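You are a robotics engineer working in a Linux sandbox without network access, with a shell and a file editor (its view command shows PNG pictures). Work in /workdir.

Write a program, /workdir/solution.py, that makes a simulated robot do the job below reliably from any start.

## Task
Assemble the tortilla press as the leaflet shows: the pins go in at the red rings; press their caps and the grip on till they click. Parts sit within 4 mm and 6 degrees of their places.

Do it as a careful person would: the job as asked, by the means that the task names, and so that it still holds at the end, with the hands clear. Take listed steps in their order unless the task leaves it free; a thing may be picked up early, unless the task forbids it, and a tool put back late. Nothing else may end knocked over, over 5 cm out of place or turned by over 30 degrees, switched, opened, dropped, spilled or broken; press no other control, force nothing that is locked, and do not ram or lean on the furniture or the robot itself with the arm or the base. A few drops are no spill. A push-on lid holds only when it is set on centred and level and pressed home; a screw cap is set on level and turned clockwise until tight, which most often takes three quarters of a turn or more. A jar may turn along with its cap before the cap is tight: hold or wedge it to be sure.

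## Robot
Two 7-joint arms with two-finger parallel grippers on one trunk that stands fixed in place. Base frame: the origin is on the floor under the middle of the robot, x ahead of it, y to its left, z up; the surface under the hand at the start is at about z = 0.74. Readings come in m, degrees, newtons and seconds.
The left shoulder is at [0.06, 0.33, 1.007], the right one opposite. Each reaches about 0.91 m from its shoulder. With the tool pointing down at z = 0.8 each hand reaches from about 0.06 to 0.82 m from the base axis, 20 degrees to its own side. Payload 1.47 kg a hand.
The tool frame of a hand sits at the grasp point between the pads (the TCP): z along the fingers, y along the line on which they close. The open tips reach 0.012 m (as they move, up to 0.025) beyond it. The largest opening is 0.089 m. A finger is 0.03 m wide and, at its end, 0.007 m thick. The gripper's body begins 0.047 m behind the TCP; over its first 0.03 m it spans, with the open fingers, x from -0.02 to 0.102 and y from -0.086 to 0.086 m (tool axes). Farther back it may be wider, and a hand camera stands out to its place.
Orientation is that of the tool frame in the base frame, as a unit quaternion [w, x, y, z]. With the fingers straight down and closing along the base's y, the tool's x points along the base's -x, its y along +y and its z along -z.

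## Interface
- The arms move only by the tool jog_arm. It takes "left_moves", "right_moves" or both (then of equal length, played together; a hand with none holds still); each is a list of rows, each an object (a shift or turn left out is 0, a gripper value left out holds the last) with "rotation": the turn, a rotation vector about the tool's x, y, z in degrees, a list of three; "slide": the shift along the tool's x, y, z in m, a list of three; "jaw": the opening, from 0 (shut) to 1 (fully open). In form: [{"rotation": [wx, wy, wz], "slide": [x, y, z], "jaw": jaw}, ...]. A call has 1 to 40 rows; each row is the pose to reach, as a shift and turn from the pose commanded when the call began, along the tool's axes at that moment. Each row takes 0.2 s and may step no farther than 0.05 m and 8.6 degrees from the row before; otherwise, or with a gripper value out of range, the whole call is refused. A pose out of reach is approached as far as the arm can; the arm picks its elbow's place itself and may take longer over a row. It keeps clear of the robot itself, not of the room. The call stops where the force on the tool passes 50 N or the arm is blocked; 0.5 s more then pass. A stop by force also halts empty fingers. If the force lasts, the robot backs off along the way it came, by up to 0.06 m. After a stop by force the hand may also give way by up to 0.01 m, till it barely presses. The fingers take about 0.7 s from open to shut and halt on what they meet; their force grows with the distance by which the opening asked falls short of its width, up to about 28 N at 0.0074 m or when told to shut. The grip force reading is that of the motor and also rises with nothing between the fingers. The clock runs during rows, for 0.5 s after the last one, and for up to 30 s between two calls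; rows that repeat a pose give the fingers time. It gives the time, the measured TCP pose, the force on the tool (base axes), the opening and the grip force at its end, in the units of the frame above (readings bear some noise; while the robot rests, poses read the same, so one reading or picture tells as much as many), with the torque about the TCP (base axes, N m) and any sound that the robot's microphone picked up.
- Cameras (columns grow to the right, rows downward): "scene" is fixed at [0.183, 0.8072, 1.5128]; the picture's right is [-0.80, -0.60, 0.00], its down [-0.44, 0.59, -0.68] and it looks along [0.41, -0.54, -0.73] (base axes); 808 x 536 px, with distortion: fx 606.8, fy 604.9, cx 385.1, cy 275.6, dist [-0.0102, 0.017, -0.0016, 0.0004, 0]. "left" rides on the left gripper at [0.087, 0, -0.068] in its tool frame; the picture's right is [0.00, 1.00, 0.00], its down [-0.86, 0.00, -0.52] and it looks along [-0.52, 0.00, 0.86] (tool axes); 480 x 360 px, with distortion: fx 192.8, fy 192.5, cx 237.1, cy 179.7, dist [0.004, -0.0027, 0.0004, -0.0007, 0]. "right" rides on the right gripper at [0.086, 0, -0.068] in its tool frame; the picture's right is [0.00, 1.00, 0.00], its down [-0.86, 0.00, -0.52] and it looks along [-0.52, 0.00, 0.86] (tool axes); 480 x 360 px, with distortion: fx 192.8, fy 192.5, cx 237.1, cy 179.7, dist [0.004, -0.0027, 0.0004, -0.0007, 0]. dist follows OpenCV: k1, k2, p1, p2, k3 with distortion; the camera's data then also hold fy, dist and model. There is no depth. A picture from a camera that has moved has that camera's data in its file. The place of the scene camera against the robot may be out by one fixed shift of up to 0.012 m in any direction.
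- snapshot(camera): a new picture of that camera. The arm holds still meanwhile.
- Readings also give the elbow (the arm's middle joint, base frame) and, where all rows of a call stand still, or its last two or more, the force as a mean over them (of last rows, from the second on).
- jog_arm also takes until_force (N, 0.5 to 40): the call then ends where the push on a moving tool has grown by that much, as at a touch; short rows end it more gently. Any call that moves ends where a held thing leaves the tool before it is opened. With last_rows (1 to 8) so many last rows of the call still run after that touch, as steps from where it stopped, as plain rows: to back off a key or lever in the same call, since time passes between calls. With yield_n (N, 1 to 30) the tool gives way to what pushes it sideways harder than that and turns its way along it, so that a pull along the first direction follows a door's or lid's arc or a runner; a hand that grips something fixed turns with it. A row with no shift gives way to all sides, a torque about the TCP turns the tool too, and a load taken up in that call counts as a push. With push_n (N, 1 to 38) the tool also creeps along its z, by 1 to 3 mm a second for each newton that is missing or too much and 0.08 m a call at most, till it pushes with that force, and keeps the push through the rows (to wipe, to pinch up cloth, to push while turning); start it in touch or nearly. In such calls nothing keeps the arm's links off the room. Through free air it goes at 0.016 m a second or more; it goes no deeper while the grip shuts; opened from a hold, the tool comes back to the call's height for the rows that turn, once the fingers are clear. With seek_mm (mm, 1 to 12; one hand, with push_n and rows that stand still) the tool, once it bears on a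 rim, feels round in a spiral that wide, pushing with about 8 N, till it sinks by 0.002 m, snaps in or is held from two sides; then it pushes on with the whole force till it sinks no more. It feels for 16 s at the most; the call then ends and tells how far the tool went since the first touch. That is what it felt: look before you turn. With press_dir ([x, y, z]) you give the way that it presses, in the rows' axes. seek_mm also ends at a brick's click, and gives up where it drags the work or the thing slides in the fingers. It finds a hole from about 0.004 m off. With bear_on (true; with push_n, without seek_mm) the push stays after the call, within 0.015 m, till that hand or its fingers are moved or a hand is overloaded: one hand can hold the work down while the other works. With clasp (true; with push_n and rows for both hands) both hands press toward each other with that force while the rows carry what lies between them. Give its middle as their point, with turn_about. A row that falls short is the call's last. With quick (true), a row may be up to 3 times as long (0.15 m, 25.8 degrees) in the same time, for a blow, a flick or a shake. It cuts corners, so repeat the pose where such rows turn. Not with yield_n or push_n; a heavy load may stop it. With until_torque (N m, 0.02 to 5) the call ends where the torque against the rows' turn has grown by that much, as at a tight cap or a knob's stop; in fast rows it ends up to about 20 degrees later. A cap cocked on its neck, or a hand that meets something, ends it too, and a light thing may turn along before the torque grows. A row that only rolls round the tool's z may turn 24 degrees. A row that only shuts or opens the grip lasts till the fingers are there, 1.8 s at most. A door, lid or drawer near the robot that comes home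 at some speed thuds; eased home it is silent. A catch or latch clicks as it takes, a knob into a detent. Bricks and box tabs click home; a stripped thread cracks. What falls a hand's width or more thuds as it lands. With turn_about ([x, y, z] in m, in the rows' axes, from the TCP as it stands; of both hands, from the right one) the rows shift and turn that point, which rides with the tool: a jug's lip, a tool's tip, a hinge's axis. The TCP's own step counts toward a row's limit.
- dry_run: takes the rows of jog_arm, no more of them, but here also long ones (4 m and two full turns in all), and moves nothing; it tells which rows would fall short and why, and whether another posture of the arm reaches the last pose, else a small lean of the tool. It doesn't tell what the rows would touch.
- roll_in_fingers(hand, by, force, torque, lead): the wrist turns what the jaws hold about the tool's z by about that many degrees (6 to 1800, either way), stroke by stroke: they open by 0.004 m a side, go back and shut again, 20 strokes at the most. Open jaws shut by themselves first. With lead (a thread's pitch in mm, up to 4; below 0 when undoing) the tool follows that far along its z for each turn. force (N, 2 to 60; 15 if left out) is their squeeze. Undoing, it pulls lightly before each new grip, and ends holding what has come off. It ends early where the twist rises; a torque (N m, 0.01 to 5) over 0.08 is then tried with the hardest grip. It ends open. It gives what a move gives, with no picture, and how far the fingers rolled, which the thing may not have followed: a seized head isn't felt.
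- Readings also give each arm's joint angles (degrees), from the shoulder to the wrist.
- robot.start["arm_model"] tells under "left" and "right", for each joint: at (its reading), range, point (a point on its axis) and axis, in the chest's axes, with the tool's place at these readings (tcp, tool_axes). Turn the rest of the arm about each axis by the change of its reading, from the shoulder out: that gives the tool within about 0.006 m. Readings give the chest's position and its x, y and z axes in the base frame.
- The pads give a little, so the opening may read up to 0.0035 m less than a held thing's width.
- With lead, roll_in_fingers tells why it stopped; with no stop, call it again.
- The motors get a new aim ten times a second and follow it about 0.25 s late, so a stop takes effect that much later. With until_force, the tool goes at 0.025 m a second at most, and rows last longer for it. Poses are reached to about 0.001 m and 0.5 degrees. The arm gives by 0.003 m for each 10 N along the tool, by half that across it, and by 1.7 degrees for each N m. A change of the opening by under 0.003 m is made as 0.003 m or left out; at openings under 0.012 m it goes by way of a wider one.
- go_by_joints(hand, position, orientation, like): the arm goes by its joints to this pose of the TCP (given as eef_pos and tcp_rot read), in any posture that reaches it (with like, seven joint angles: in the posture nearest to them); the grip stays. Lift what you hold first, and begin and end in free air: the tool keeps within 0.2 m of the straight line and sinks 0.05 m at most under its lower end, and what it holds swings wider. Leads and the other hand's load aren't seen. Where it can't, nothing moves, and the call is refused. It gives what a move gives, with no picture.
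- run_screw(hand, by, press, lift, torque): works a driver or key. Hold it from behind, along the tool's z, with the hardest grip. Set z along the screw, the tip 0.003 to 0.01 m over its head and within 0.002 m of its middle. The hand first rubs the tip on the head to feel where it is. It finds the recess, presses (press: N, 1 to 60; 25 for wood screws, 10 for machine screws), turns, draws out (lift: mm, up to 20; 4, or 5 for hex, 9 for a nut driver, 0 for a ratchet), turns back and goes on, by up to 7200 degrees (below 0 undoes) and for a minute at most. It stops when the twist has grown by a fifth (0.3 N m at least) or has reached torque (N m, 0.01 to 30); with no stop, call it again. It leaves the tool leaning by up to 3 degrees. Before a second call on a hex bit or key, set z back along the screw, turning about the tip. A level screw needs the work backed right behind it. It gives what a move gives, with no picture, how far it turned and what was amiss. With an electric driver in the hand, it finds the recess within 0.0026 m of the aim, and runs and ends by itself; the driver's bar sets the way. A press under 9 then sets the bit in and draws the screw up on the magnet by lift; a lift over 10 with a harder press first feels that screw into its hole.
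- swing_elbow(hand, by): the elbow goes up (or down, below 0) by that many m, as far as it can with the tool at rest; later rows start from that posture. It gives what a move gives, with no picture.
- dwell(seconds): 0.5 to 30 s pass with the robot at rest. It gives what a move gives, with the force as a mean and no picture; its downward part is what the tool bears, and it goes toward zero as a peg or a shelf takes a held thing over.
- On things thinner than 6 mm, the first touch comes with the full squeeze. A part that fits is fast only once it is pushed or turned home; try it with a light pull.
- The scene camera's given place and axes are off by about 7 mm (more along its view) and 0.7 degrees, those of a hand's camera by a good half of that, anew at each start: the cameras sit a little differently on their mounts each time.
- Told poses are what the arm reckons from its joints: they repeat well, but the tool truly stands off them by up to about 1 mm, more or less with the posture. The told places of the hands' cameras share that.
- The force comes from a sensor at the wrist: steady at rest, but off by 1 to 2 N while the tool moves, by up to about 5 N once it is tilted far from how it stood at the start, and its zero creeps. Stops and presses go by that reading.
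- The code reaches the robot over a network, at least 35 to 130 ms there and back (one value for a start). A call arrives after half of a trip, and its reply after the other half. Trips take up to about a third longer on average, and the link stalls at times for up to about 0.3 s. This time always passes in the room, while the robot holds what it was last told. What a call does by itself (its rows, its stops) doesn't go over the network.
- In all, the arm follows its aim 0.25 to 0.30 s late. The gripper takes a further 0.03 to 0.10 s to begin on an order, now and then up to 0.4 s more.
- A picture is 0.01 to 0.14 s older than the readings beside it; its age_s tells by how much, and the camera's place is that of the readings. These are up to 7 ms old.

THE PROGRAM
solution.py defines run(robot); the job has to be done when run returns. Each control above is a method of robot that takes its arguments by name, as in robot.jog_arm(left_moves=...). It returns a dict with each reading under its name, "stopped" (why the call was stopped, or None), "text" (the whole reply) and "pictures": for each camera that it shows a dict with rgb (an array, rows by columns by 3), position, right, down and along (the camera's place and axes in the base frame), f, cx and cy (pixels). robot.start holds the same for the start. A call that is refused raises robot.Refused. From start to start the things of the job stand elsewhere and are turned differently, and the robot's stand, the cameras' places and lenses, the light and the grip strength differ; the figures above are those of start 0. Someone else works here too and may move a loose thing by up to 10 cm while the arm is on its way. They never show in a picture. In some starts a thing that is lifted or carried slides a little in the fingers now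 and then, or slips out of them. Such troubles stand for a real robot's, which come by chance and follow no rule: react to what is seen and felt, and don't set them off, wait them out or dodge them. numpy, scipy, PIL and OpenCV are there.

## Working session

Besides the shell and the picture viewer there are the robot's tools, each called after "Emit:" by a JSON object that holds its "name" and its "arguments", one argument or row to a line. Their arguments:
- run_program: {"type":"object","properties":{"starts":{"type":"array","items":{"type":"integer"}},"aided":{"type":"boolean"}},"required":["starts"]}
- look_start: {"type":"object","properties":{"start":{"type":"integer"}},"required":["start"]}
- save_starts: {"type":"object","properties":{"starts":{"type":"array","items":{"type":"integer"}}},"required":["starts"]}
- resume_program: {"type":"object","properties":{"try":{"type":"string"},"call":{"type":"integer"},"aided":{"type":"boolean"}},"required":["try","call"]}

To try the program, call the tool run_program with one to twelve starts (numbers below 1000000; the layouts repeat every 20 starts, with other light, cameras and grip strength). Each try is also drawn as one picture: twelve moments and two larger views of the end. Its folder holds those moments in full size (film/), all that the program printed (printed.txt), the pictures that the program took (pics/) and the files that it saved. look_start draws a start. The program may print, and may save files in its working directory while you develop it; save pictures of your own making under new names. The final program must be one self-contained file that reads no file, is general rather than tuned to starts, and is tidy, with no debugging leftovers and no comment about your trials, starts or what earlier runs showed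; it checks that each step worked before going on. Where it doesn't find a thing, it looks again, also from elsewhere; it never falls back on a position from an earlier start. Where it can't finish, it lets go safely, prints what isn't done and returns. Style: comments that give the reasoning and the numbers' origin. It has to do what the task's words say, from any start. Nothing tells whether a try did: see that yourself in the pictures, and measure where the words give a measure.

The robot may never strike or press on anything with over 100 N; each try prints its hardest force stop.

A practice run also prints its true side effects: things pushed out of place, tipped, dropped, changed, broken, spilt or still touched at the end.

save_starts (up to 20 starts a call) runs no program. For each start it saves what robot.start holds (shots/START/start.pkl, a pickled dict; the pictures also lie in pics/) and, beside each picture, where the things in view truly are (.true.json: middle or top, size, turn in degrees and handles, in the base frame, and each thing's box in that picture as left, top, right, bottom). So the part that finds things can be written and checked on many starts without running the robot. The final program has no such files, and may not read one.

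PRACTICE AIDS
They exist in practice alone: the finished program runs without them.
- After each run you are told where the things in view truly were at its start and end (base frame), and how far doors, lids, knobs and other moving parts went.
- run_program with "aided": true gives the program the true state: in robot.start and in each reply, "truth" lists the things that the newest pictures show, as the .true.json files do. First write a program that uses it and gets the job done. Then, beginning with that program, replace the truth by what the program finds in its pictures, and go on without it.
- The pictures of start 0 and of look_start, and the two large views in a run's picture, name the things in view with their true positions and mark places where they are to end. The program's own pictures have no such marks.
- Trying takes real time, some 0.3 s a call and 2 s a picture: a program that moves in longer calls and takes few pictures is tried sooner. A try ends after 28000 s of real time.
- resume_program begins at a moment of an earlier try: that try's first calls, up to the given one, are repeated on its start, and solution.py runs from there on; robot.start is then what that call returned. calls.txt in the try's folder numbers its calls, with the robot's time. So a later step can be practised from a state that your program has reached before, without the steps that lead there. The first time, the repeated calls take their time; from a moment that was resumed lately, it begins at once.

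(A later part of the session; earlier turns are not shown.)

```bash
cd /workdir && cat src/g_handler.py
```

```text
# ---------------------------------------------------------------------------------------- handling

# The force reading is off by up to 2 N in motion, and the base starts to slide at 4 to 7 N.
TOUCH, BUMP = 4.0, 10.0


class Handler:
    """Looks, moves and handles parts, and keeps the world up to date with all of it."""

    def __init__(self, robot):
        self.robot, self.arms, self.world = robot, Arms(robot), World()
        self.planner = Planner(self.world, self.arms)
        self.cameras = {hand: Camera() for hand in SIDE}
        self.latest = {hand: self.view_of(hand, robot.start) for hand in SIDE}
        self.busy = set()  # hands that must stay where they are while the other one moves
        self.sweeps = 0

    def held(self, hand):
        return next((part for part in self.world.parts if part.hand == hand), None)

    def body(self, hand):
        return hand_shape(self.arms.opening[hand]), self.arms.tool[hand]

    def view_of(self, hand, reply):
        return View(reply["pictures"][hand], self.cameras[hand], self.arms.opening[hand], self.body(OTHER[hand]))

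    def look(self, hand):
        view = self.latest[hand] = self.view_of(hand, self.robot.snapshot(camera=hand))
        self.arms.tool[hand] = view.tool
        self.track()
        return view

    def track(self):
        """Carry the held parts along with the hands, and notice when the jaws have closed on nothing."""
        for hand in SIDE:
            part = self.held(hand)
            if part:
                self.world.put(part, self.arms.tool[hand] @ inv(part.grasp))
                if self.arms.opening[hand] < part.width - 6 * MM:
                    part.hand = None
                    if part is not self.world.base:
                        part.pose, part.fallen = None, True
                    raise Setback(f"the {part.name} slipped out of the fingers")

    def feel(self, hand, waypoints, force, opening=None, pace=0.02):
        """Move until the force has grown by so much. Returns whether the move was cut short."""
        stopped = self.arms.follow(hand, waypoints, opening, pace, until_force=force)
        self.track()
        return stopped is not None

    def creep(self, hand, waypoints, opening=None):
        """Move among the things, where nothing should be touched."""
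        if self.feel(hand, waypoints, BUMP, opening):
            self.arms.failed[hand].append(waypoints[-1])
            raise Setback(f"the {hand} hand met something on its way")

    def clearance(self, hand, tool, opening):
        """The least gap that the hand and its load would have at a pose."""
        part = self.held(hand)
        obstacles = self.world.obstacles(part) + [self.body(OTHER[hand])]
        least = gap(hand_shape(opening), tool, obstacles)
        return min(least, gap(part.shape, tool @ inv(part.grasp), obstacles)) if part else least

    def aloft(self, hand, tool):
        """A pose raised until the hand and its load are at the cruising height."""
        part, corners = self.held(hand), hand_shape(self.arms.opening[hand]).corners
        if part:
            corners = np.vstack([corners, carry(inv(part.grasp), part.shape.corners)])
        return shifted(tool, UP * max(0, CRUISE - carry(tool, corners)[:, 2].min()))

    def route(self, hand, goal, opening, onward):
        """A clear way at the cruising height to above the goal: direct, higher, or nearer the robot.

        A wrist that has been stretched out straight may have turned over; it then has to spin the contrary way.
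        """
        start, top = self.arms.tool[hand], self.aloft(hand, goal)
        least = min(0.015, *(self.clearance(hand, end, opening) - MM for end in (start, top)))
        back = unit((shoulder(hand) - (start + top)[:3, 3] / 2) * (1, 1, 0))
        turned_over = abs(self.arms.roll[hand] - posture(hand, start)[1]) > 30
        for contrary in (False, True)[:1 + turned_over]:
            for inward, upward in ((0, 0), (0.05, 0.02), (0.1, 0.05), (0.18, 0.08)):
                ends = (shifted(end, inward * back + upward * UP) for end in (start, top))
                path = [self.aloft(hand, pose) for pose in self.arms.arc(hand, *ends, contrary)] + [top]
                if (all(self.clearance(hand, pose, opening) > least for pose in path)
                        and self.arms.reaches(hand, path + [goal, *onward])):
                    return path
        return None

    def travel(self, hand, goal, opening=None, onward=()):
        """Go up, across and down to a pose from which the `onward` ones are in reach."""
        if OTHER[hand] not in self.busy:
            self.clear_away(OTHER[hand])
        self.fly(hand, goal, opening, onward)

    def fly(self, hand, goal, opening=None, onward=()):
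        distance, angle = apart(self.arms.tool[hand], goal)
        if distance > 0.03 or angle > 15:
            self.straight(hand, self.aloft(hand, self.arms.tool[hand]))
            widest = max(self.arms.opening[hand], opening or 0)
            path = self.route(hand, goal, widest, onward)
            if path is None:
                self.arms.raise_elbow(hand)
                path = self.route(hand, goal, widest, onward)
            if path is None:
                self.arms.failed[hand] += list(onward) or [goal]
                raise Setback(f"the {hand} arm finds no way to where it is needed")
            stopped = self.arms.follow(hand, path, opening)
            self.track()
            if stopped:
                raise Setback(f"the {hand} arm was stopped on its way")
        self.straight(hand, goal, opening)

    def straight(self, hand, goal, opening=None):
        distance, angle = apart(self.arms.tool[hand], goal)
        if distance > 2 * MM or angle > 1 or (opening is not None and abs(opening - self.arms.opening[hand]) > 4 * MM):
            self.creep(hand, [goal], opening)

    def park(self, hand):
        """Take a hand out of the way, to its own side, with its last joint in mid-range."""
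        spot = tool_at((0.4, 0.52 * SIDE[hand], 1.0), 130 * SIDE[hand])
        if apart(self.arms.tool[hand], spot)[0] > 0.02:
            self.fly(hand, spot)
            self.arms.reset_posture(hand)

    def clear_away(self, hand):
        """Park a hand, even if the other arm is in its way or one of its joints is wound to the end."""
        with contextlib.suppress(Setback):
            return self.park(hand)
        with contextlib.suppress(Setback):
            self.park(OTHER[hand])
            return self.park(hand)
        # Going by the joints, the tool may sink by 50 mm.
        self.creep(hand, [shifted(self.aloft(hand, self.arms.tool[hand]), 0.07 * UP)])
        self.arms.reset_posture(hand)
        return self.park(hand)

    def observe(self, points, distance, rays, coming=()):
        """Picture some points with a free hand: if possible from that far and along one of the `rays`.

        The hand also keeps clear of the poses to which the other one is `coming`.
        """
        hands = [hand for hand in SIDE if hand not in self.busy and not self.held(hand)]
        leans = [(0, 0)] + [size * frame(yaw=way)[:2, 0] for size in (20, 40) for way in range(0, 360, 45)]
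        turns = np.array([tool_at((0, 0, 0), spin, lean) for spin in range(0, 360, 30) for lean in leans])
        # The points may come in mid-picture, or 20 degrees above or below it.
        aims = [carry(TOLD_MOUNT, distance * scale * unit(np.array([0, down, 1])))
                for scale in (1, 1.3, 1.7) for down in (-0.36, 0, 0.36)]
        tools = np.vstack([shifted(turns, points.mean(0) - turns[:, :3, :3] @ aim) for aim in aims])
        sights = points.mean(0) - (tools @ TOLD_MOUNT)[:, :3, 3]
        costs = 8 * (1 - (unit(sights) @ unit(np.array(rays)).T).max(1)) + 2 * (norm(sights, axis=1) / distance - 1)
        costs = np.tile(costs, (len(hands), 1))
        for table, hand in zip(costs, hands):
            table += self.planner.effort(hand, tools) + norm(tools[:, :3, 3] - self.arms.tool[hand][:3, 3], axis=1)
            table += np.abs(posture(hand, tools)[1] - self.arms.roll[hand]) / 400
            if OTHER[hand] not in hands:
                table += 3 * np.max([crowding(hand, tools, pose) for pose in (self.arms.tool[OTHER[hand]], *coming)], 0)

        def outlook(side, k):
            hand = hands[side]
            fixed = [] if OTHER[hand] in hands else [self.body(OTHER[hand])]
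            if gap(hand_shape(OPEN), tools[k], self.world.obstacles() + fixed) < 0.025:
                return np.inf, None
            shown = self.latest[hand].moved(tools[k], fixed).shows(points, self.world.things()).mean()
            return 3 * (1 - shown), (hand, tools[k])

        choice = cheapest(costs, outlook)[1]
        if choice is None:
            raise Setback("there is no place to look from")
        self.travel(*choice, OPEN)
        return self.look(choice[0])

    def inspect(self, part, ray=-UP):
        """A picture that a part fills well, of the sides that face upward."""
        points = part.shape.points[part.shape.rank < 120 / len(part.shape.rank)]
        size = norm(part.shape.high - part.shape.low)
        return self.observe(carry(part.pose, points) + 3 * MM * UP, 0.14 + 0.35 * size, [ray])

    def look_about(self, part, ray):
        """A picture of all within 0.1 m of where a part last was, from high enough to clear it."""
        place = (*part.last_pose[:2, 3], BENCH + (0.05 if part.fallen else 0.01))
        return self.observe(rod([(0, 200)], 12, axis=2) + place, 0.27, [ray])

    def sweep(self):
        """Picture the bench from three sides with each free hand, from 0.28 m above it.

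        Each time the hands stand elsewhere, a little higher and turned another way.
        """
        views, (aside, rise, turn) = [], np.multiply((0.06, 0.03, -35), (0, 1, -1, 0.5)[self.sweeps % 4])
        self.sweeps += 1
        for hand, stops in (("left", ((0.62, 0.38, 90), (0.60, 0.30, 180), (0.58, 0.25, 270))),
                            ("right", ((0.62, -0.1, -90), (0.64, -0.1, -180), (0.58, -0.03, -270)))):
            for x, y, spin in stops if hand not in self.busy and not self.held(hand) else ():
                tools = [tool_at((x - back, y + aside * SIDE[hand], 0.95 + abs(rise)), spin + turn * SIDE[hand])
                         for back in (0, 0.05, 0.1, 0.15)]
                tool = next((t for t in tools if gap(hand_shape(OPEN), t, self.world.room) > 0.02), tools[-1])
                with contextlib.suppress(Setback):  # a view that cannot be had is left out
                    self.travel(hand, tool, OPEN)
                    views.append(self.look(hand))
        return views

    def survey(self):
        """Learn the cameras' offsets and colours, the room, and where the parts lie."""
        world, views = self.world, list(self.latest.values())
        for view in views:
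            learn_wood([view])
        world.map_room(views)
        views += self.sweep()
        for camera in self.cameras.values():
            calibrate_on_fingers([view for view in views if view.camera is camera])
            learn_wood([view for view in views if view.camera is camera])
        world.map_room(views)
        # Until the cameras are calibrated their views disagree, so each part is first fitted in one.
        calibrate_on_parts([part for part in world.parts[:4] if world.search(part, views, 1)], views)
        world.take_stock(views)
        calibrate_on_parts([part for part in world.parts[:6] if part.pose is not None], views)

    def hunt(self, part):
        """Look for a part round its last place, from two sides, and then all over the bench."""
        views, ray = [], -UP
        for _ in range(0 if part.last_pose is None else 2):
            with contextlib.suppress(Setback):
                views.append(self.look_about(part, ray))
                # Views from two sides agree only on a part that lies as it should.
                if self.world.recognise(part, views[-1:] if part.fallen else views):
                    return True
                ray = unit(views[-1].eye - part.last_pose[:3, 3]) * (1, 1, 0) - UP
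        views += self.sweep()
        return self.world.recognise(part, views) or (part.fallen and self.world.search(part, views, 1))

    def locate(self, part):
        """Find a part again, and if it fell, see from three sides how it has come to lie."""
        def from_three_sides(picture):
            views = []
            for ray in ((0, 0, -1), (0.6, 0.6, -1), (0.6, -0.6, -1)):
                with contextlib.suppress(Setback):
                    views.append(picture(part, ray))
            return views

        # The lid and the lever do not roll away, but they may lie tilted on the press, where no colour shows them.
        if part.fallen and part.kind.nose:
            if self.world.find_fallen(part, from_three_sides(self.look_about), 0.035, CONVINCING):
                return
        found = self.hunt(part)
        if found and part.fallen:
            found = self.world.find_fallen(part, from_three_sides(self.inspect), 0.012, FAIR)
        if not found:
            part.pose = None if part is not self.world.base else part.pose
            raise Setback(f"the {part.name} is not to be found")

    def find_front(self, part):
        """Look at a part until its nose shows or, from low down, its bore.

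        If neither does, the front is the end that the looks taken together speak for.
        """
        evidence = 0
        for look in range(4 if part in self.world.caps else 2):
            ahead = part.pose[:3, 0]
            view = self.inspect(part, -UP if part.kind.nose else -ahead * (1, 1, 0) - 0.7 * UP)
            fit, pose, turned, signs = self.world.front_signs(part, view)
            if not fit and not look:
                self.locate(part)
                raise Setback(f"the {part.name} is not where it was")
            if not fit:
                break
            evidence = signs + abs(evidence) * (pose[:3, 0] @ ahead)
            self.world.put(part, pose if evidence > 0 else turned)
            if (abs(signs) if part.kind.nose else signs) > PLAIN:
                break
        part.front_known = True

    def pick(self, part, hand, grasp, width):
        """Hover over a part, measure it afresh, and take it."""
        planned = part.pose
        self.travel(hand, planned @ grasp @ HOVER, width + SPARE, [planned @ grasp])
        if not self.world.recognise(part, [self.look(hand)]):
            self.arms.failed[hand].append(planned @ grasp)  # perhaps it is only hard to see from here
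            self.locate(part)
            raise Setback(f"the {part.name} was not where it had been")
        distance, angle = apart(planned, part.pose)
        if distance > 0.008 or angle > 12:
            raise Setback(f"the {part.name} has moved")
        part.front_known = True
        self.creep(hand, [part.pose @ grasp @ HOVER, part.pose @ grasp])
        self.arms.set_jaw(hand, 0)
        # The reading may be up to 3.5 mm under the width.
        if not -5 * MM < self.arms.opening[hand] - width < 2.5 * MM:
            self.let_go(hand, width)
            raise Setback(f"the fingers missed the {part.name}")
        # The pads centre and square the part; only what lies in their plane stays as it was.
        slip = untwist(inv(grasp) @ inv(part.pose) @ self.arms.tool[hand]) * (1, 0, 1, 0, 1, 0)
        part.hand, part.grasp, part.width, part.origin = hand, grasp @ twist(slip), width, part.pose
        part.fallen = False
        self.track()

    def let_go(self, hand, width):
        part = self.held(hand)
        if part:
            part.hand = None
        self.arms.set_jaw(hand, max(width, self.arms.opening[hand]) + RELEASE)
        self.feel(hand, [self.arms.tool[hand] @ HOVER], BUMP)

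    def check_hold(self, part, view):
        """Measure how a part sits in the fingers: as it was taken, unless it has plainly slid."""
        tool = self.arms.tool[part.hand]
        told = 0.2 if view.camera is self.cameras[part.hand] else 1.5  # the two arms disagree a little
        droop = 7 if part in self.world.pins else 0.7  # only a pin is held far from its centre of mass
        firm, loose = (spread(part.pose, tool @ frame(z=0.015), (slide, told, slide), (told / 3, turn, told / 3))
                       for slide, turn in ((1.5, droop), (8, 12)))
        fit, pose = self.world.refit(part, part.pose, [view], firm, loose)
        if fit > FAIR:
            part.pose, part.grasp = pose, inv(pose) @ tool

    def lay_down(self, part, pose):
        hand = part.hand
        self.travel(hand, shifted(pose, 0.03 * UP) @ part.grasp, onward=[pose @ part.grasp])
        self.check_hold(part, self.look(hand))
        self.feel(hand, [shifted(pose, rise * UP) @ part.grasp for rise in (0.03, 0)], TOUCH)
        if part.pose[2, 3] > pose[2, 3] + 8 * MM:
            self.world.bare[norm(PLAN - pose[:2, 3], axis=2) < 0.08] = 0
            raise Setback(f"something lies where the {part.name} was to be put down")
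        self.let_go(hand, part.width)
        self.world.put(part, pose)
        if abs(pose[2, 0]) > 0.3:  # it was set down on an edge, to fall over
            part.pose, part.fallen = None, True

    def drag_clear(self, part):
        """Slide a part away from what keeps the fingers from its sides; the pads grip better than the bench."""
        plan = self.planner.way_out(part)
        if plan is None:
            raise Setback(f"there is no way to take the {part.name}")
        hand, tool, shift = plan
        self.travel(hand, tool @ HOVER, 0, [tool, shifted(tool, shift)])
        self.feel(hand, [shifted(tool, -3 * MM * UP)], TOUCH, pace=0.004)
        self.arms.follow(hand, [shifted(self.arms.tool[hand], shift)], pace=0.004, push_n=TOUCH)
        self.feel(hand, [self.arms.tool[hand] @ HOVER], BUMP)
        part.pose, part.fallen = None, True

    def put_aside(self, part):
        """Lay a held part on bare bench, or else back where it came from."""
        plan = self.planner.into_open(part)
        self.lay_down(part, plan[3] if plan else part.origin)

    def fetch(self, part, goal):
        """Get a part into a hand, held so that it can go on to the goal. Returns its pose there."""
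        for _ in range(4):
            if part.hand:
                plan = self.planner.transfer(part, part.pose, goal)[1] if part.front_known else None
                if plan:
                    return plan[3]
                self.put_aside(part)
            if part.pose is None:
                self.locate(part)
            if not (part.front_known or part.upended):
                self.find_front(part)
            plan, final = self.planner.first_leg(part, goal)
            if plan is None:
                self.drag_clear(part)
                continue
            self.pick(part, *plan[:3])
            if final:
                return plan[3]
            self.lay_down(part, plan[3])
        raise Setback(f"the {part.name} cannot be taken the right way")
```

```bash
cd /workdir && cat src/h_job.py
```

```text
# --------------------------------------------------------------------------------------------- job

ATTEMPTS = 8  # for each step
SLIDE = 6.0  # enough for a pin's cone to centre itself, and too little to slide the base and lid
HARDEST_PUSH = 36.0  # push fits take up to 30 N
# Where a part is blocked although it looks lined up, it is tried this far to each side.
NUDGES = np.array([(0, 0), (1.5, 0), (-1.5, 0), (0, 1.5), (0, -1.5)]) * MM


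def leaflet_steps(world):
    """The seats of the parts, in the order in which the leaflet has them filled."""
    base, lever = world.base, world.lever
    lever_home = frame(0, (LEVER_BORE[0] - LEVER_HOLE[0]) * MM, (LEVER_BORE[1] - LEVER_HOLE[1]) * MM)
    # The grip is aimed 1 mm high: the lever can rise to meet it, but not sink.
    grip_home = frame(0, (LEVER_HALF + GRIP_HALF) * MM, (LEVER_HOLE[1] + 1) * MM, yaw=-90)

    def hinge(name, pin, cap, bore):
        # The pin's head ends against the post with the red ring; the cap goes on its far end.
        home = frame((POST_OUTER + HEAD_HALF) * MM, bore[0] * MM, bore[1] * MM, yaw=180)
        cap_home = home @ frame((PIN_END - CAP_DEPTH + CAP_HALF) * MM, yaw=180)
        faces = (cap, cap_home @ frame(cap.shape.low[0]), 9), (pin, home @ frame(-HEAD_HALF * MM), 10.5)
        ring, post = (Part("landmark", kind) for kind in landmark_kinds(bore))
        # The tip meets the first post 99 mm short of home, the part between the posts at 75 mm
        # and the second post at 38 mm; it halts just past each. The cap meets the tip at 13 mm.
        return [Seat(f"{name} pin", pin, base, home, (122, 88, 64, 28, 0), 42, ring, faces[1:]),
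                Seat(f"{name} pin's cap", cap, base, cap_home, (24, 0), 6, post, faces)]

    faces = ((world.grip, lever_home @ grip_home @ frame(-GRIP_HALF * MM), 8.5),
             (lever, lever_home @ frame(0, -LEVER_HALF * MM, LEVER_HOLE[1] * MM, yaw=90), 13))
    # The lid and the lever first halt just over the tall posts. The grip meets its peg at 29 mm.
    return [Seat("lid", world.lid, base, frame(z=LID_SEAT * MM), (92, 48, -1)),
            *hinge("lid's", world.pins[0], world.caps[0], LID_BORE),
            Seat("lever", lever, base, lever_home, (46, 6, -1)),
            *hinge("lever's", world.pins[1], world.caps[1], LEVER_BORE),
            Seat("grip", world.grip, lever, grip_home, (42, 0), 8, lever, faces)]


class Assembly(Handler):
    """Works through the leaflet's steps, and checks each one."""

    def __init__(self, robot):
        super().__init__(robot)
        self.seats = leaflet_steps(self.world)
        self.base_lost = False

    def seat_of(self, part):
        return next(seat for seat in self.seats if seat.part is part)

    def measure_base(self, view):
        """Measure the base as this arm sees it: a little tilt takes up the error of the arm's told pose."""
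        world, base = self.world, self.world.base
        level = frame(*base.pose[:2, 3], BENCH, heading(base.pose[:, 0]))
        firm = spread(level, view.tool, (1.2,) * 3, (0.3,) * 3)
        fit, pose = world.refit(base, level, [view], firm, on_level(level))
        if fit > FAIR:
            world.put(base, pose)
        elif not world.search(base, [view]):
            self.base_lost = True
            raise Setback("the base is not where it was")

    def measure_seated(self, seat, view, unsure=False):
        """Measure a part that was left in its seat. Returns whether it is to be seen there."""
        guess = seat.target(max(0, seat.misfit()[0]) * seat.axial)
        if seat.axial:
            firm, loose = (spread(guess, guess, (along, 1, 1), (20, 0.7, 0.7)) for along in (2.5, 14))
        else:
            hinge = guess @ frame(y=(LID_HOLE if seat.part is self.world.lid else LEVER_HOLE)[0] * MM)
            firm = spread(guess, hinge, (2, 2, 0.5), (0.3, 0.2, 2.5))
            loose = spread(guess, guess, (6, 6, 6), (4, 4, 4))
        fit, pose = self.world.refit(seat.part, guess, [view], firm, loose if unsure else firm)
        if fit > FAIR:
            self.world.put(seat.part, pose)
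        return fit > FAIR

    def station_base(self, seat):
        """Slide the base by one of its posts, if the arms could hardly do the remaining steps where it is."""
        base, remaining = self.world.base, [s for s in self.seats if s.axial and not s.checked]
        plan = self.planner.better_station(remaining, 1.6 if seat.tries < 3 else 0.8)
        if plan:
            hand, grasp, width, end = plan
            self.pick(base, hand, grasp, width)
            self.feel(hand, [end @ base.grasp], 20)
            self.let_go(hand, width)
            self.measure_base(self.inspect(base))

    def watch(self, seat):
        """Put the free hand where it sees the press, and the lid or lever from the side; returns its view."""
        part, base = seat.part, self.world.base
        points = [carry(thing.pose, thing.shape.corners) for thing in (base, seat.anchor if seat.axial else part)]
        rays = [base.pose[:3, :3] @ (x, y, -1.3) for x in (-1, 1) for y in (-0.7, 0, 0.7)] + [-UP] * seat.axial
        return self.observe(np.vstack(points) + 3 * MM * UP, 0.28, rays, [seat.target() @ part.grasp])

    def sight(self, seat, view):
        """Measure the press in the watching hand's view, and the held part too if it is a big one."""
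        self.measure_base(view)
        if seat.anchor is not self.world.base:
            self.measure_seated(self.seat_of(seat.anchor), view)
        if not seat.axial:
            self.check_hold(seat.part, view)
        _, off, angle = seat.misfit()
        if off > 0.015 or angle > 20:
            raise Setback(f"the {seat.name} is far off its line")

    def line_up(self, seat):
        """Look along a held part at its seat. Returns by how much this arm sees the seat elsewhere.

        With both in one picture, the errors of the arms' told poses drop out.
        """
        part, landmark, expected = seat.part, seat.landmark, seat.anchor.pose
        view = self.look(part.hand)
        self.check_hold(part, view)
        height = 1.5 if seat.anchor is self.world.base else 0.2  # the lever's outline tells little of its height
        errors = spread(expected, expected @ seat.home, (0.7, 2.5, height), (0.2,) * 3)
        others = self.world.things(seat.anchor)
        pose = fit_pose(landmark, expected, errors, [view], others)
        point = carry(seat.target(seat.stops[0]), part.shape.high * (1, 0, 0))
        seen = agreement(landmark, pose, [view], others) > FAIR
        return seen * (carry(pose @ inv(expected), point) - point)

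    def advance(self, seat, offset, stop, force):
        """Bring a held part onto its line, `offset` aside, and along it to a stop. Returns how far it got."""
        part = seat.part
        poses = [shifted(seat.target(short), offset) @ part.grasp for short in (seat.misfit()[0], stop)]
        self.feel(part.hand, poses, force, pace=0.003)
        return seat.misfit()[0]

    def draw_back(self, seat, short):
        """Draw a held part straight back, until it is that far short of home."""
        hand = seat.part.hand
        self.feel(hand, [shifted(self.arms.tool[hand], (seat.misfit()[0] - short) * seat.way)], 20)

    def nudges(self, seat):
        axes = (seat.anchor.pose @ seat.home)[:3, :3].T
        return iter(NUDGES @ axes[[2, 1] if seat.axial else [0, 1]])

    def guide(self, seat):
        """Move a held part home from stop to stop; where it is blocked, back off and try a little aside."""
        hand, nudges = seat.part.hand, self.nudges(seat)
        nudge, offset = next(nudges), np.zeros(3)
        for _ in range(15):
            short = seat.misfit()[0]
            if seat.axial and short > seat.stops[0] - 5 * MM:
                offset = self.line_up(seat)
            stop = next((stop for stop in seat.stops if stop < short - 6 * MM), seat.stops[-1])
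            short = self.advance(seat, offset + nudge, stop, SLIDE if seat.axial else TOUCH)
            # So near home a pin halts only as the hand holds it too stiffly, or a finger rubs on the lid.
            if short < seat.nearly and (stop == seat.stops[-1] or short > stop + 3 * MM):
                return
            # The look also tells whether the part has only pushed the base ahead of it.
            self.sight(seat, self.look(OTHER[hand]))
            short = seat.misfit()[0]
            if short > max(stop + 3 * MM, seat.nearly):
                nudge = next(nudges, None)
                if nudge is None:
                    break
                outside = seat.axial and short > seat.stops[1] + 5 * MM
                self.draw_back(seat, seat.stops[0] if outside else short + 5 * MM)
        raise Setback(f"the {seat.name} does not go in")

    def prop(self, seat, hand, tool, way, short=0.0):
        """Bring a hand's shut fingertips along `way` up to a face. Returns the force reading in free air."""
        self.travel(hand, shifted(tool, -(short + LEAD_IN) * way), 0, [shifted(tool, 0.005 * way)])
        zero = self.arms.force[hand]
        self.feel(hand, [tool], TOUCH if seat.snaps else SLIDE, pace=0.004)
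        self.busy.add(hand)
        return zero

    def squeeze(self, seat, hand, homes, zeros):
        """Press a push fit between the hands, `hand` in front. Returns False if it is blocked at its mouth.

        `homes` are the hands' poses once it is home, and `zeros` their force readings in free air.
        Each arm yields like a spring of about 1.1 N/mm, so both lean in, the one that pushes less
        first: that way the press stays where it is.
        """
        arms, ways = self.arms, {hand: seat.way, OTHER[hand]: -seat.way}
        aims = {side: arms.tool[side][:3, 3] for side in SIDE}
        arms.clicked = blocked = False
        try:
            for _ in range(30):
                push = {side: (zeros[side] - arms.force[side]) @ ways[side] for side in SIDE}
                short = sum((homes[side] - arms.tool[side])[:3, 3] @ ways[side] for side in SIDE)
                # The part meets its peg 11 to 13 mm past the first stop; 6 mm farther it is surely on.
                blocked = min(push.values()) > 8 and short > seat.stops[0] - 18 * MM
                # Hands that close in too far have missed, or the part slides in the fingers.
                if arms.clicked or blocked or max(push.values()) > HARDEST_PUSH or short < -8 * MM:
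                    break
                shifts = {side: 3 * MM * (push[side] < push[OTHER[side]] + 3.5) * ways[side] for side in SIDE}
                aims = {side: aims[side] + shifts[side] for side in SIDE}
                arms.shift_both(shifts)
                self.track()
        finally:
            leaning = {side: (aims[side] - arms.tool[side][:3, 3]) @ ways[side] for side in SIDE}
            arms.shift_both({side: -(leaning[side] + MM) * ways[side] for side in SIDE})
        seat.clicked = arms.clicked
        self.track()
        return not blocked

    def press(self, seat):
        """Push a held cap or the grip on, against the other hand, until it clicks."""
        part, hand, other = seat.part, seat.part.hand, OTHER[seat.part.hand]
        offset, props = self.line_up(seat), self.planner.props(seat, seat.faces[1])
        costs = self.planner.prop_costs(other, props, seat.target() @ part.grasp)
        if not np.isfinite(costs.min()):
            self.arms.failed[hand].append(seat.target() @ part.grasp)
            raise Setback(f"the {other} hand cannot back the {seat.name}")
        tool = props[0][costs.argmin()]
        zeros = {other: self.prop(seat, other, tool, -seat.way), hand: self.arms.force[hand]}
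        for nudge in self.nudges(seat):
            self.advance(seat, offset + nudge, 0, TOUCH)
            if self.squeeze(seat, hand, {hand: seat.target() @ part.grasp, other: tool}, zeros):
                return
            self.draw_back(seat, seat.stops[0])
            offset = self.line_up(seat)
        part.front_known = False  # it may be the wrong way round
        raise Setback(f"the {seat.name} does not go on")

    def finish(self, seat):
        """Push a part that is nearly home the rest of the way with shut fingertips, a push fit from both ends."""
        shorts = max(0, seat.misfit()[0]), 0
        props = [self.planner.props(seat, face, short) for face, short in zip(seat.faces, shorts)]
        costs = self.planner.tip_costs(*props)
        if not np.isfinite(costs.min()):
            self.world.mounted.remove(seat.part)
            raise Setback("the fingertips cannot get at it")
        side, *choices = np.unravel_index(costs.argmin(), costs.shape)
        hand = list(SIDE)[side]
        ways = {hand: seat.way, OTHER[hand]: -seat.way}
        homes = {side: poses[k] for side, (poses, _), k in zip(ways, props, choices)}
        zeros = {side: self.prop(seat, side, homes[side], ways[side], shorts[side != hand]) for side in reversed(homes)}
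        if seat.snaps:
            self.squeeze(seat, hand, homes, zeros)
        self.world.put(seat.part, seat.target((homes[hand] - self.arms.tool[hand])[:3, 3] @ seat.way))
        for side in homes:
            self.stand_off(side, ways[side])

    def stand_off(self, hand, way):
        self.feel(hand, [shifted(self.arms.tool[hand], -0.02 * way)], BUMP)
        self.busy.discard(hand)

    def mount(self, seat):
        part = seat.part
        end = self.fetch(part, self.planner.goal_for(seat))
        hand = part.hand
        short, off, _ = seat.misfit()
        if off > 0.005 or short > seat.stops[0]:
            hover = shifted(end, -seat.stops[0] * seat.way)
            self.travel(hand, hover @ part.grasp, onward=[end @ part.grasp])
        self.busy = {hand}
        self.sight(seat, self.watch(seat))
        if seat.snaps:
            self.press(seat)
        else:
            self.guide(seat)
        self.world.mounted.append(part)
        self.let_go(hand, part.width)
        if seat.snaps:
            self.stand_off(OTHER[hand], -seat.way)
        self.busy = set()

    def examine(self, seat):
        """Look from up to three sides whether a part is home or nearly; if not, it counts as loose again."""
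        part, seen = seat.part, False
        for ray in ((0, 0, -1), (0.6, 0.6, -1), (-0.6, -0.6, -1)):
            view = self.inspect(part, self.world.base.pose[:3, :3] @ ray)
            self.measure_base(view)
            for earlier in self.seats[:self.seats.index(seat)]:
                if not earlier.axial:
                    self.measure_seated(earlier, view)
            seen |= self.measure_seated(seat, view, unsure=not seat.clicked)
            if part.kind.nose and self.world.front_signs(part, view)[3] < -PLAIN:
                part.front_known, seen = False, True
                break
            short, off, angle = seat.misfit()
            # A part on its line may have come out a little as the fingers let go.
            if seat.clicked or (seen and short < seat.nearly * (1.5 if seat.axial else 1) and off < 0.003 and angle < 4):
                return
        self.world.mounted.remove(part)
        part.pose, part.fallen = part.pose if seen else None, not seen
        raise Setback("it is not in its place")

    def recover(self, seat):
        """After a setback, draw both hands back from the press; a held part stays held."""
        self.busy = set()
        for hand in SIDE:
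            tool = self.arms.tool[hand]
            if hand == seat.part.hand:
                short, off, _ = seat.misfit()
                if off < 0.015 and short < seat.stops[0]:
                    self.draw_back(seat, seat.stops[0])
            elif self.held(hand):
                self.let_go(hand, self.held(hand).width)
            elif self.clearance(hand, tool, self.arms.opening[hand]) < 0.008:
                self.feel(hand, [tool @ HOVER], 20)

    def start_afresh(self, seat):
        """What fails again may have a hidden cause: drop the grasp, look at everything, and check the step before."""
        if seat.part.hand:
            self.put_aside(seat.part)
        self.world.take_stock(self.sweep())
        earlier = self.seats[self.seats.index(seat) - 1]
        if seat.part in self.world.pins and seat.part not in self.world.mounted and not self.base_lost:
            earlier.checked = False
            self.examine(earlier)
            # The pin's cone finds a hole from 2.7 mm off at the most.
            if abs((inv(earlier.target()) @ earlier.part.pose)[1, 3]) > 1.5 * MM:
                self.world.mounted.remove(earlier.part)
                raise Setback(f"the {earlier.name} has to be set right first")
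            earlier.checked = True

    def attempt(self, seat):
        world = self.world
        seat.tries += 1
        if seat.tries > 1:
            self.recover(seat)
        if seat.tries in (1, ATTEMPTS - 2):
            self.arms.failed = {hand: [] for hand in SIDE}
        if seat.tries % 3 == 0:
            self.start_afresh(seat)
        elif seat.tries == 1 and any(part.pose is None for part in world.parts):
            world.take_stock(self.sweep())  # a part that has not been found is an unknown obstacle
        if self.base_lost or world.base.pose is None:
            self.locate(world.base)
            self.base_lost = False
        if seat.part not in world.mounted:
            if not seat.part.hand:
                self.station_base(seat)
            self.mount(seat)
        self.examine(seat)
        if not seat.done:
            self.finish(seat)
            self.examine(seat)
        if not seat.done:
            raise Setback("it is not quite home")
        seat.checked = True

    def assemble(self):
        """Work on the first step that is not done, for as long as it has tries left. Returns whether all are."""
        while not all(seat.checked for seat in self.seats):
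            seat = next(seat for seat in self.seats if not seat.checked)
            if seat.tries >= ATTEMPTS:
                with contextlib.suppress(Setback, self.robot.Refused):
                    self.recover(seat)
                return False
            try:
                self.attempt(seat)
            except (Setback, self.robot.Refused) as setback:
                print(f"{seat.name}: {setback}")
        return True

    def skew(self):
        """Look how far the lid, the lever or the grip lies beside the base's centre line, at the worst."""
        world, view = self.world, self.inspect(self.world.lever)
        self.measure_base(view)
        parts = [part for part in (world.lid, world.lever, world.grip) if self.measure_seated(self.seat_of(part), view)]
        return max((abs((inv(world.base.pose) @ part.pose)[0, 3]) for part in parts), default=np.inf)

    def centre(self):
        """Shut the jaws on the lever and, 8 mm deep, on the lid's rib under it, which is just as wide."""
        world, width = self.world, self.world.lever.kind.pinches[0].width
        height = (LID_SEAT + RIB_TOP - 8) * MM
        grasps = np.array([frame(0, y * MM, height, roll=lean) @ tool_at((0, 0, tip_reach(width)), spin)
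                           for y in (25, 10, 40) for lean in range(-20, 21, 10) for spin in (90, -90)])
        costs = np.array([self.planner.effort(hand, world.base.pose @ grasps) for hand in SIDE])

        def room(side, k):
            gaps = [gap(hand_shape(width + 20 * MM), world.base.pose @ grasps[k] @ back, world.obstacles(), 0.006)
                    for back in (np.eye(4), HOVER)]
            return tightness(min(gaps)), (list(SIDE)[side], grasps[k])

        choice = cheapest(costs, room)[1]
        if choice is None:
            raise Setback("the fingers cannot get at the lever")
        hand, grasp = choice
        self.travel(hand, world.base.pose @ grasp @ HOVER, width + 20 * MM, [world.base.pose @ grasp])
        self.measure_base(self.look(hand))
        self.creep(hand, [world.base.pose @ grasp @ HOVER, world.base.pose @ grasp])
        self.arms.set_jaw(hand, 0)
        self.let_go(hand, width + 5 * MM)

    def straighten(self):
        """The lid and the lever have play on their pins. Centre them if need be; returns whether they are."""
        skew = np.inf
        for number in range(3):
            try:
                skew = self.skew()
                if skew < 2 * MM or number == 2:
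                    break
                self.centre()
            except (Setback, self.robot.Refused) as setback:
                print(f"straightening: {setback}")
        return skew < 4 * MM

    def leave(self):
        """Put down what is still held, and take both hands clear."""
        self.busy = set()
        for hand in SIDE:
            part = self.held(hand)
            if part:
                with contextlib.suppress(Setback, self.robot.Refused):
                    self.put_aside(part)
            if self.held(hand):
                with contextlib.suppress(Setback, self.robot.Refused):
                    self.feel(hand, [shifted(self.arms.tool[hand], -0.3 * UP)], TOUCH)
                    self.let_go(hand, part.width)
        for hand in SIDE:
            with contextlib.suppress(Setback, self.robot.Refused):
                self.clear_away(hand)


def run(robot):
    job = Assembly(robot)
    straight = False
    try:
        job.survey()
        straight = job.assemble() and job.straighten()
    except Exception as trouble:  # whatever it is, the hands must end empty and clear
        print(f"stopped: {trouble!r}")
    job.leave()
    left = [seat.name for seat in job.seats if not seat.checked] or ["centring the lid and the lever"]
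    print("The press is assembled." if straight else "Not done: " + ", ".join(left))
```

```bash
cd /workdir && cat src/d_world.py
```

```text
# ------------------------------------------------------------------------------------------- world

# In a good view a true pose reaches an agreement of 0.5 to 0.9, and a false one seldom passes 0.35.
# A grazing view past the fingers gives less, and can only bear out a pose that is already known.
SURE, CONVINCING, FAIR = 0.55, 0.4, 0.25
PLAIN = 0.12  # signs for a part's front: a nose or a bore in view gives over 0.2, and chance under 0.1


class World:
    """Where everything is, as far as the pictures have shown it."""

    def __init__(self):
        pin, cap = pin_kind(), cap_kind()
        self.base, self.lid = Part("base", base_kind()), Part("lid", lid_kind())
        self.lever, self.grip = Part("lever", lever_kind()), Part("grip", grip_kind())
        self.pins, self.caps = [Part("pin", pin) for _ in "12"], [Part("cap", cap) for _ in "12"]
        self.parts = [self.base, self.lid, self.lever, self.grip, *self.pins, *self.caps]
        self.rest = Part("pin rest", rest_kind())
        self.mounted = []  # what rides on the base
        self.room = [(Shape([box((200, 1200), (-800, 1000), (-50, 0))], spacing=1), frame(z=BENCH))]
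        self.inland = self.bare = None  # distances from the bench's edge, and from all that is not wood

    def things(self, *without):
        """The (shape, pose) of the parts and the pin rest, as far as they are known."""
        return [(part.shape, part.pose) for part in self.parts + [self.rest]
                if part.pose is not None and part not in without]

    def obstacles(self, *without):
        return self.things(*without) + self.room

    def map_room(self, views):
        """Find the bench top and the leaflet that stands on it."""
        def hull_of(mask, share=1.0):
            """The hull of the largest patch, and of those with at least that share of its area."""
            mask = cv2.morphologyEx(mask.astype(np.uint8), cv2.MORPH_OPEN, np.ones((5, 5), np.uint8))
            patches = cv2.findContours(mask, cv2.RETR_EXTERNAL, cv2.CHAIN_APPROX_SIMPLE)[0]
            large = [p for p in patches if cv2.contourArea(p) >= share * max(map(cv2.contourArea, patches))]
            return cv2.convexHull(np.vstack(large)) if large else None

        def depth_in(mask):
            return cv2.distanceTransform(np.pad(mask, 1), cv2.DIST_L2, 5)[1:-1, 1:-1] * CELL

        wood = plan_view(views, "wood", BENCH)[0] > 0.5
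        bench = hull_of(wood, 0.15)  # the base may cut the bare wood in two
        if bench is None:
            raise Setback("the bench is not to be seen")
        top = cv2.fillConvexPoly(np.zeros(PLAN.shape[:2], np.uint8), bench, 1)
        # A pipe runs up the back wall and stands 0.08 m into the bench: keep in front of that.
        wall = PLAN[bench[:, 0, 1].max(), 0, 0] - 0.085
        self.room[1:] = [(Shape([box((0, 300), (-800, 1000), (0, 800))], spacing=1), frame(wall, 0, BENCH))]
        sheet = hull_of((plan_view(views, "white", BENCH)[0] > 0.5) & (PLAN[..., 0] > wall - 0.3))
        if sheet is not None:
            # The leaflet's foot is the longest side of the white patch that faces the robot.
            ends = cv2.approxPolyDP(sheet, 2, True)[:, 0, ::-1] * CELL + PLAN[0, 0]
            sides = [(a, b) for a, b in zip(ends, np.roll(ends, 1, axis=0))
                     if abs(b[0] - a[0]) < 0.6 * abs(b[1] - a[1]) and a[0] + b[0] < 2 * ends[:, 0].mean()]
            if sides:
                a, b = sorted(max(sides, key=lambda side: norm(side[1] - side[0])), key=lambda end: end[1])
                half = norm(b - a) / MM / 2
                span = (min(-half, half - 420) if half < 180 else -half) - 10, max(half, 420 - half) + 10
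                # It is an A3 sheet, 265 mm high, that leans back by at least 100 mm.
                wedge = np.vstack([box((0, 250), span, (0,)), box((100, 130), span, (270,))])
                pose = frame(*(a + b) / 2, BENCH, heading(b - a) - 90)
                self.room.append((Shape([wedge], spacing=0.02), pose))
        points = np.dstack([PLAN, np.full(PLAN.shape[:2], BENCH + 0.002)])
        for shape, pose in self.room[1:]:
            top[shape.distance(carry(inv(pose), points)) < 0] = 0
        self.inland = depth_in(top)
        self.bare = depth_in(top & cv2.medianBlur(wood.astype(np.uint8), 9))  # the median drops plank joints

    def relief(self, part):
        """The height of what a part could lie on, over the plan."""
        heights = np.full(PLAN.shape[:2], BENCH, np.float32)
        solids = [carry(other.pose, solid) for other in (self.base, self.lid, self.lever)
                  if other.pose is not None and other is not part and not other.hand
                  for solid in other.shape.solids]
        for solid in sorted(solids, key=lambda corners: corners[:, 2].max()):
            outline = cv2.convexHull(cell_of(solid)[:, ::-1].round().astype(np.int32))
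            cv2.fillConvexPoly(heights, outline, float(solid[:, 2].max()))
        return heights

    def riders(self, part, pose):
        """The parts that would go along with `part` to a new pose, and where they would be."""
        if part is not self.base:
            return {}
        return {rider: pose @ inv(part.pose) @ rider.pose for rider in self.mounted if not rider.hand}

    def put(self, part, pose):
        for moved, its_pose in {part: pose, **self.riders(part, pose)}.items():
            moved.pose = moved.last_pose = its_pose

    def nose_fit(self, part, pose, views):
        """How well the nose alone agrees; the whole of a part fits nearly as well the wrong way round."""
        kind = part.kind
        return agreement(kind.nose, pose, views, self.things(part) + [(kind.body, pose)]) if kind.nose else 0.0

    def best_fit(self, part, guesses, views, errors=on_level, count=3):
        """Fit from each guess, in the `count` views that show it best; the best (agreement, pose)."""
        results = [(0.0, 0.0, None)]
        for guess in guesses:
            riders = self.riders(part, guess)
            others = self.things(part, *riders) + [(rider.shape, pose) for rider, pose in riders.items()]
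            inside = carry(guess, part.kind.inside)
            worth = [view.shows(inside, others).mean() ** 2 / norm(view.eye - guess[:3, 3]) for view in views]
            chosen = [views[k] for k in np.argsort(worth)[::-1][:count] if worth[k] > 0]
            if chosen:
                pose = fit_pose(part, guess, errors(guess), chosen, others)
                fit = agreement(part, pose, chosen, others)
                bonus = 0.5 * self.nose_fit(part, pose, views) if len(guesses) > 1 else 0
                results.append((fit + bonus, fit, pose))
        return max(results, key=lambda result: result[0])[1:]

    def refit(self, part, guess, views, firm, loose):
        """Fit with small errors, unless the views plainly say that the part has shifted by large ones."""
        near = self.best_fit(part, [guess], views, lambda _: firm)
        far = self.best_fit(part, [guess], views, lambda _: loose) if near[0] < SURE else near
        if far[1] is not None and far[0] < SURE and apart(guess, far[1])[0] > 4 * MM:  # it may be farther still
            far = max(far, self.best_fit(part, [far[1]], views, lambda _: loose), key=lambda result: result[0])
        return far if far[0] > max(near[0] + 0.08, FAIR) else near

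    def search(self, part, views, count=3, least=CONVINCING):
        """Find a loose part anywhere on the bench, with at least that agreement. Returns whether it was found."""
        if not views:
            return False
        kind, family = part.kind, {"grey": "dark"}
        outlines, colour = kind.outlines, kind.colour
        if part is self.base and self.lid in self.mounted:  # the lid hides the base's plate
            outlines, colour = [([np.eye(4)], PLATE_TOP + 17, self.lid.kind.outlines[0][2])], "tan"
        others = [other for other in self.parts if other is not part and other.pose is not None
                  and not (part is self.base and other in self.mounted)]
        alike = [(other.shape, other.pose) for other in others
                 if family.get(other.kind.colour, other.kind.colour) == family.get(colour, colour)]
        relief = self.relief(part) if part is not self.base else np.full(PLAN.shape[:2], BENCH)
        candidates = []
        for rests, height, rectangles in outlines:
            layer = plan_view(views, colour, relief + height * MM, alike)[0]
            for score, cell, yaw in outline_matches(layer, rectangles, self.inland > 0.005, 8):
                # Other kits lie about at the far ends of the bench; this one is laid out round its base.
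                stray = 0 if self.base.pose is None else ramp(norm(PLAN[cell] - self.base.pose[:2, 3]), 0.42, 0.55)
                guesses = [frame(*PLAN[cell], relief[cell], yaw + turn) @ rest
                           for turn in kind.turns for rest in (rests if part.fallen else rests[:1])]
                candidates.append((score * (1 - 0.3 * stray), 0.25 * stray, guesses))
        best, found, leading = least, None, 0
        for score, doubt, guesses in sorted(candidates, key=lambda candidate: -candidate[0]):
            if score < leading * (0.85 if best > SURE else 0.6):
                break
            fit, pose = self.best_fit(part, guesses, views, count=count)
            fit -= doubt
            middle = carry(pose, part.kind.inside.mean(0)) if fit > best else None
            if fit > best and all(other.shape.distance(carry(inv(other.pose), middle)) > 0 for other in others):
                best, found, leading = fit, pose, score
        if found is not None:
            self.put(part, found)
            part.front_known = part in self.pins
        return found is not None

    def recognise(self, part, views):
        """Measure a loose part where it is thought to be, or else search the views for it."""
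        fit, pose = self.best_fit(part, [] if part.pose is None else [part.pose], views)
        unmoved = fit > FAIR and apart(part.pose, pose)[0] < 4 * MM
        front_known = part.front_known
        doubtful = fit < SURE and not (unmoved and part.fallen)  # the search knows only level poses
        if doubtful and self.search(part, views, least=max(CONVINCING, fit + 0.1)):
            # From above, a cap may fit better turned a quarter; the low views that found its bore know better.
            if not (unmoved and front_known and part in self.caps and apart(part.pose, pose)[0] < 4 * MM):
                return True
            part.front_known = True
        if fit > CONVINCING or unmoved:
            self.put(part, pose)
        return fit > CONVINCING or unmoved

    def find_fallen(self, part, views, reach, least):
        """Find a part that fell within about `reach` of its last pose, however it lies, with at least that agreement.

        Poses are drawn at random and let down until they touch something. The 300 with the most edges
        in place then each take the best of some small changes, round by round, and the worse ones drop out.
        """
        if len(views) < 2:
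            return False
        chance, size = np.random.default_rng(0), part.shape.high - part.shape.low
        edges = [StrayEdges(view, part.kind.colour, self.things(part)) for view in views]
        middle = frame(*part.shape.low + size / 2)
        scales = np.r_[1, 1, 1, 2 / np.sqrt(size @ size - size ** 2)]  # such turns move its corners as the shifts do

        def varied(poses, count, by):
            changes = twist(chance.normal(size=(count * len(poses), 6)) * by * scales).reshape(count, -1, 4, 4)
            return poses @ middle @ changes @ inv(middle)

        def support(table, blur):
            return np.array([np.mean([stray.support(part.shape, row, blur) for stray in edges], 0) for row in table])

        poses = varied(np.tile(part.last_pose, (300, 1, 1)), 200, reach)
        points = carry(poses, np.vstack([part.shape.corners, part.kind.inside[::4]]))
        poses[..., 2, 3] += (read_plan(self.relief(part), points) - points[..., 2]).max(-1)
        poses = poses.reshape(-1, 4, 4)[np.argsort(-support(poses, 6), axis=None)[:300]]
        for change, count in ((5, 200), (4, 150), (3, 100), (3, 80), (2, 60), (2, 40), (1, 20), (1, 4)):
            table = np.vstack([poses[None], varied(poses, 6000 // len(poses), change * MM)])
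            scores = support(table, change + 1)
            poses = table[scores.argmax(0), np.arange(len(poses))][np.argsort(-scores.max(0))[:count]]
        fit, pose = self.best_fit(part, poses, views, lambda guess: spread(guess, guess, (3, 3, 3), (4, 4, 4)))
        if fit > least:
            # Of the poses that look the same, the most upright one is taken.
            self.put(part, max((pose @ turn for turn in part.kind.symmetries), key=lambda same: same[2, 2]))
            part.front_known = part in self.pins
        return fit > least

    def front_signs(self, part, view):
        """Fit a part both ways round. Returns the agreement, both poses, and the signs for the first (+).

        The lid is told by its tongue and the lever by its peg. A cap or the grip has a chamfer at its
        rear, and a shade at its front: 0.9 or more in a cap's bore, about 0.4 in the grip's, and under
        0.25 on a closed end. A cap is as wide as it is long, so other headings are tried for it too.
        """
        turns = (0, 45, -45, 90) if part in self.caps else (0,)
        fit, pose = self.best_fit(part, [part.pose @ frame(yaw=turn) for turn in turns], [view])
        turned_fit, turned = self.best_fit(part, [] if pose is None else [pose @ frame(yaw=180)], [view])
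        if max(fit, turned_fit) < CONVINCING or turned is None:
            return 0.0, None, None, 0.0
        if part.kind.nose:
            signs = self.nose_fit(part, pose, [view]) - self.nose_fit(part, turned, [view])
        else:
            shade = bore_shade(part, pose, view, self.things(part))
            signs = fit - turned_fit + (0 if shade is None else shade / 2 - 0.15)
        return max(fit, turned_fit), pose, turned, signs

    def take_stock(self, views):
        """Measure or find all loose parts, and the pin rest."""
        for part in self.parts:
            if part not in self.mounted and not part.hand:
                self.recognise(part, views)
        # The rest lies under the middle of a pin's shaft, 27 mm to one side.
        guesses = [frame(*carry(pin.pose, np.array([55, side, 0]) * MM)[:2], BENCH, heading(pin.pose[:, 0]))
                   for pin in self.pins if pin.pose is not None and pin not in self.mounted and not pin.hand
                   for side in (27, -27)]
        fit, pose = self.best_fit(self.rest, guesses, views)
        if fit > FAIR or self.rest.pose is None:
            self.rest.pose = pose
```

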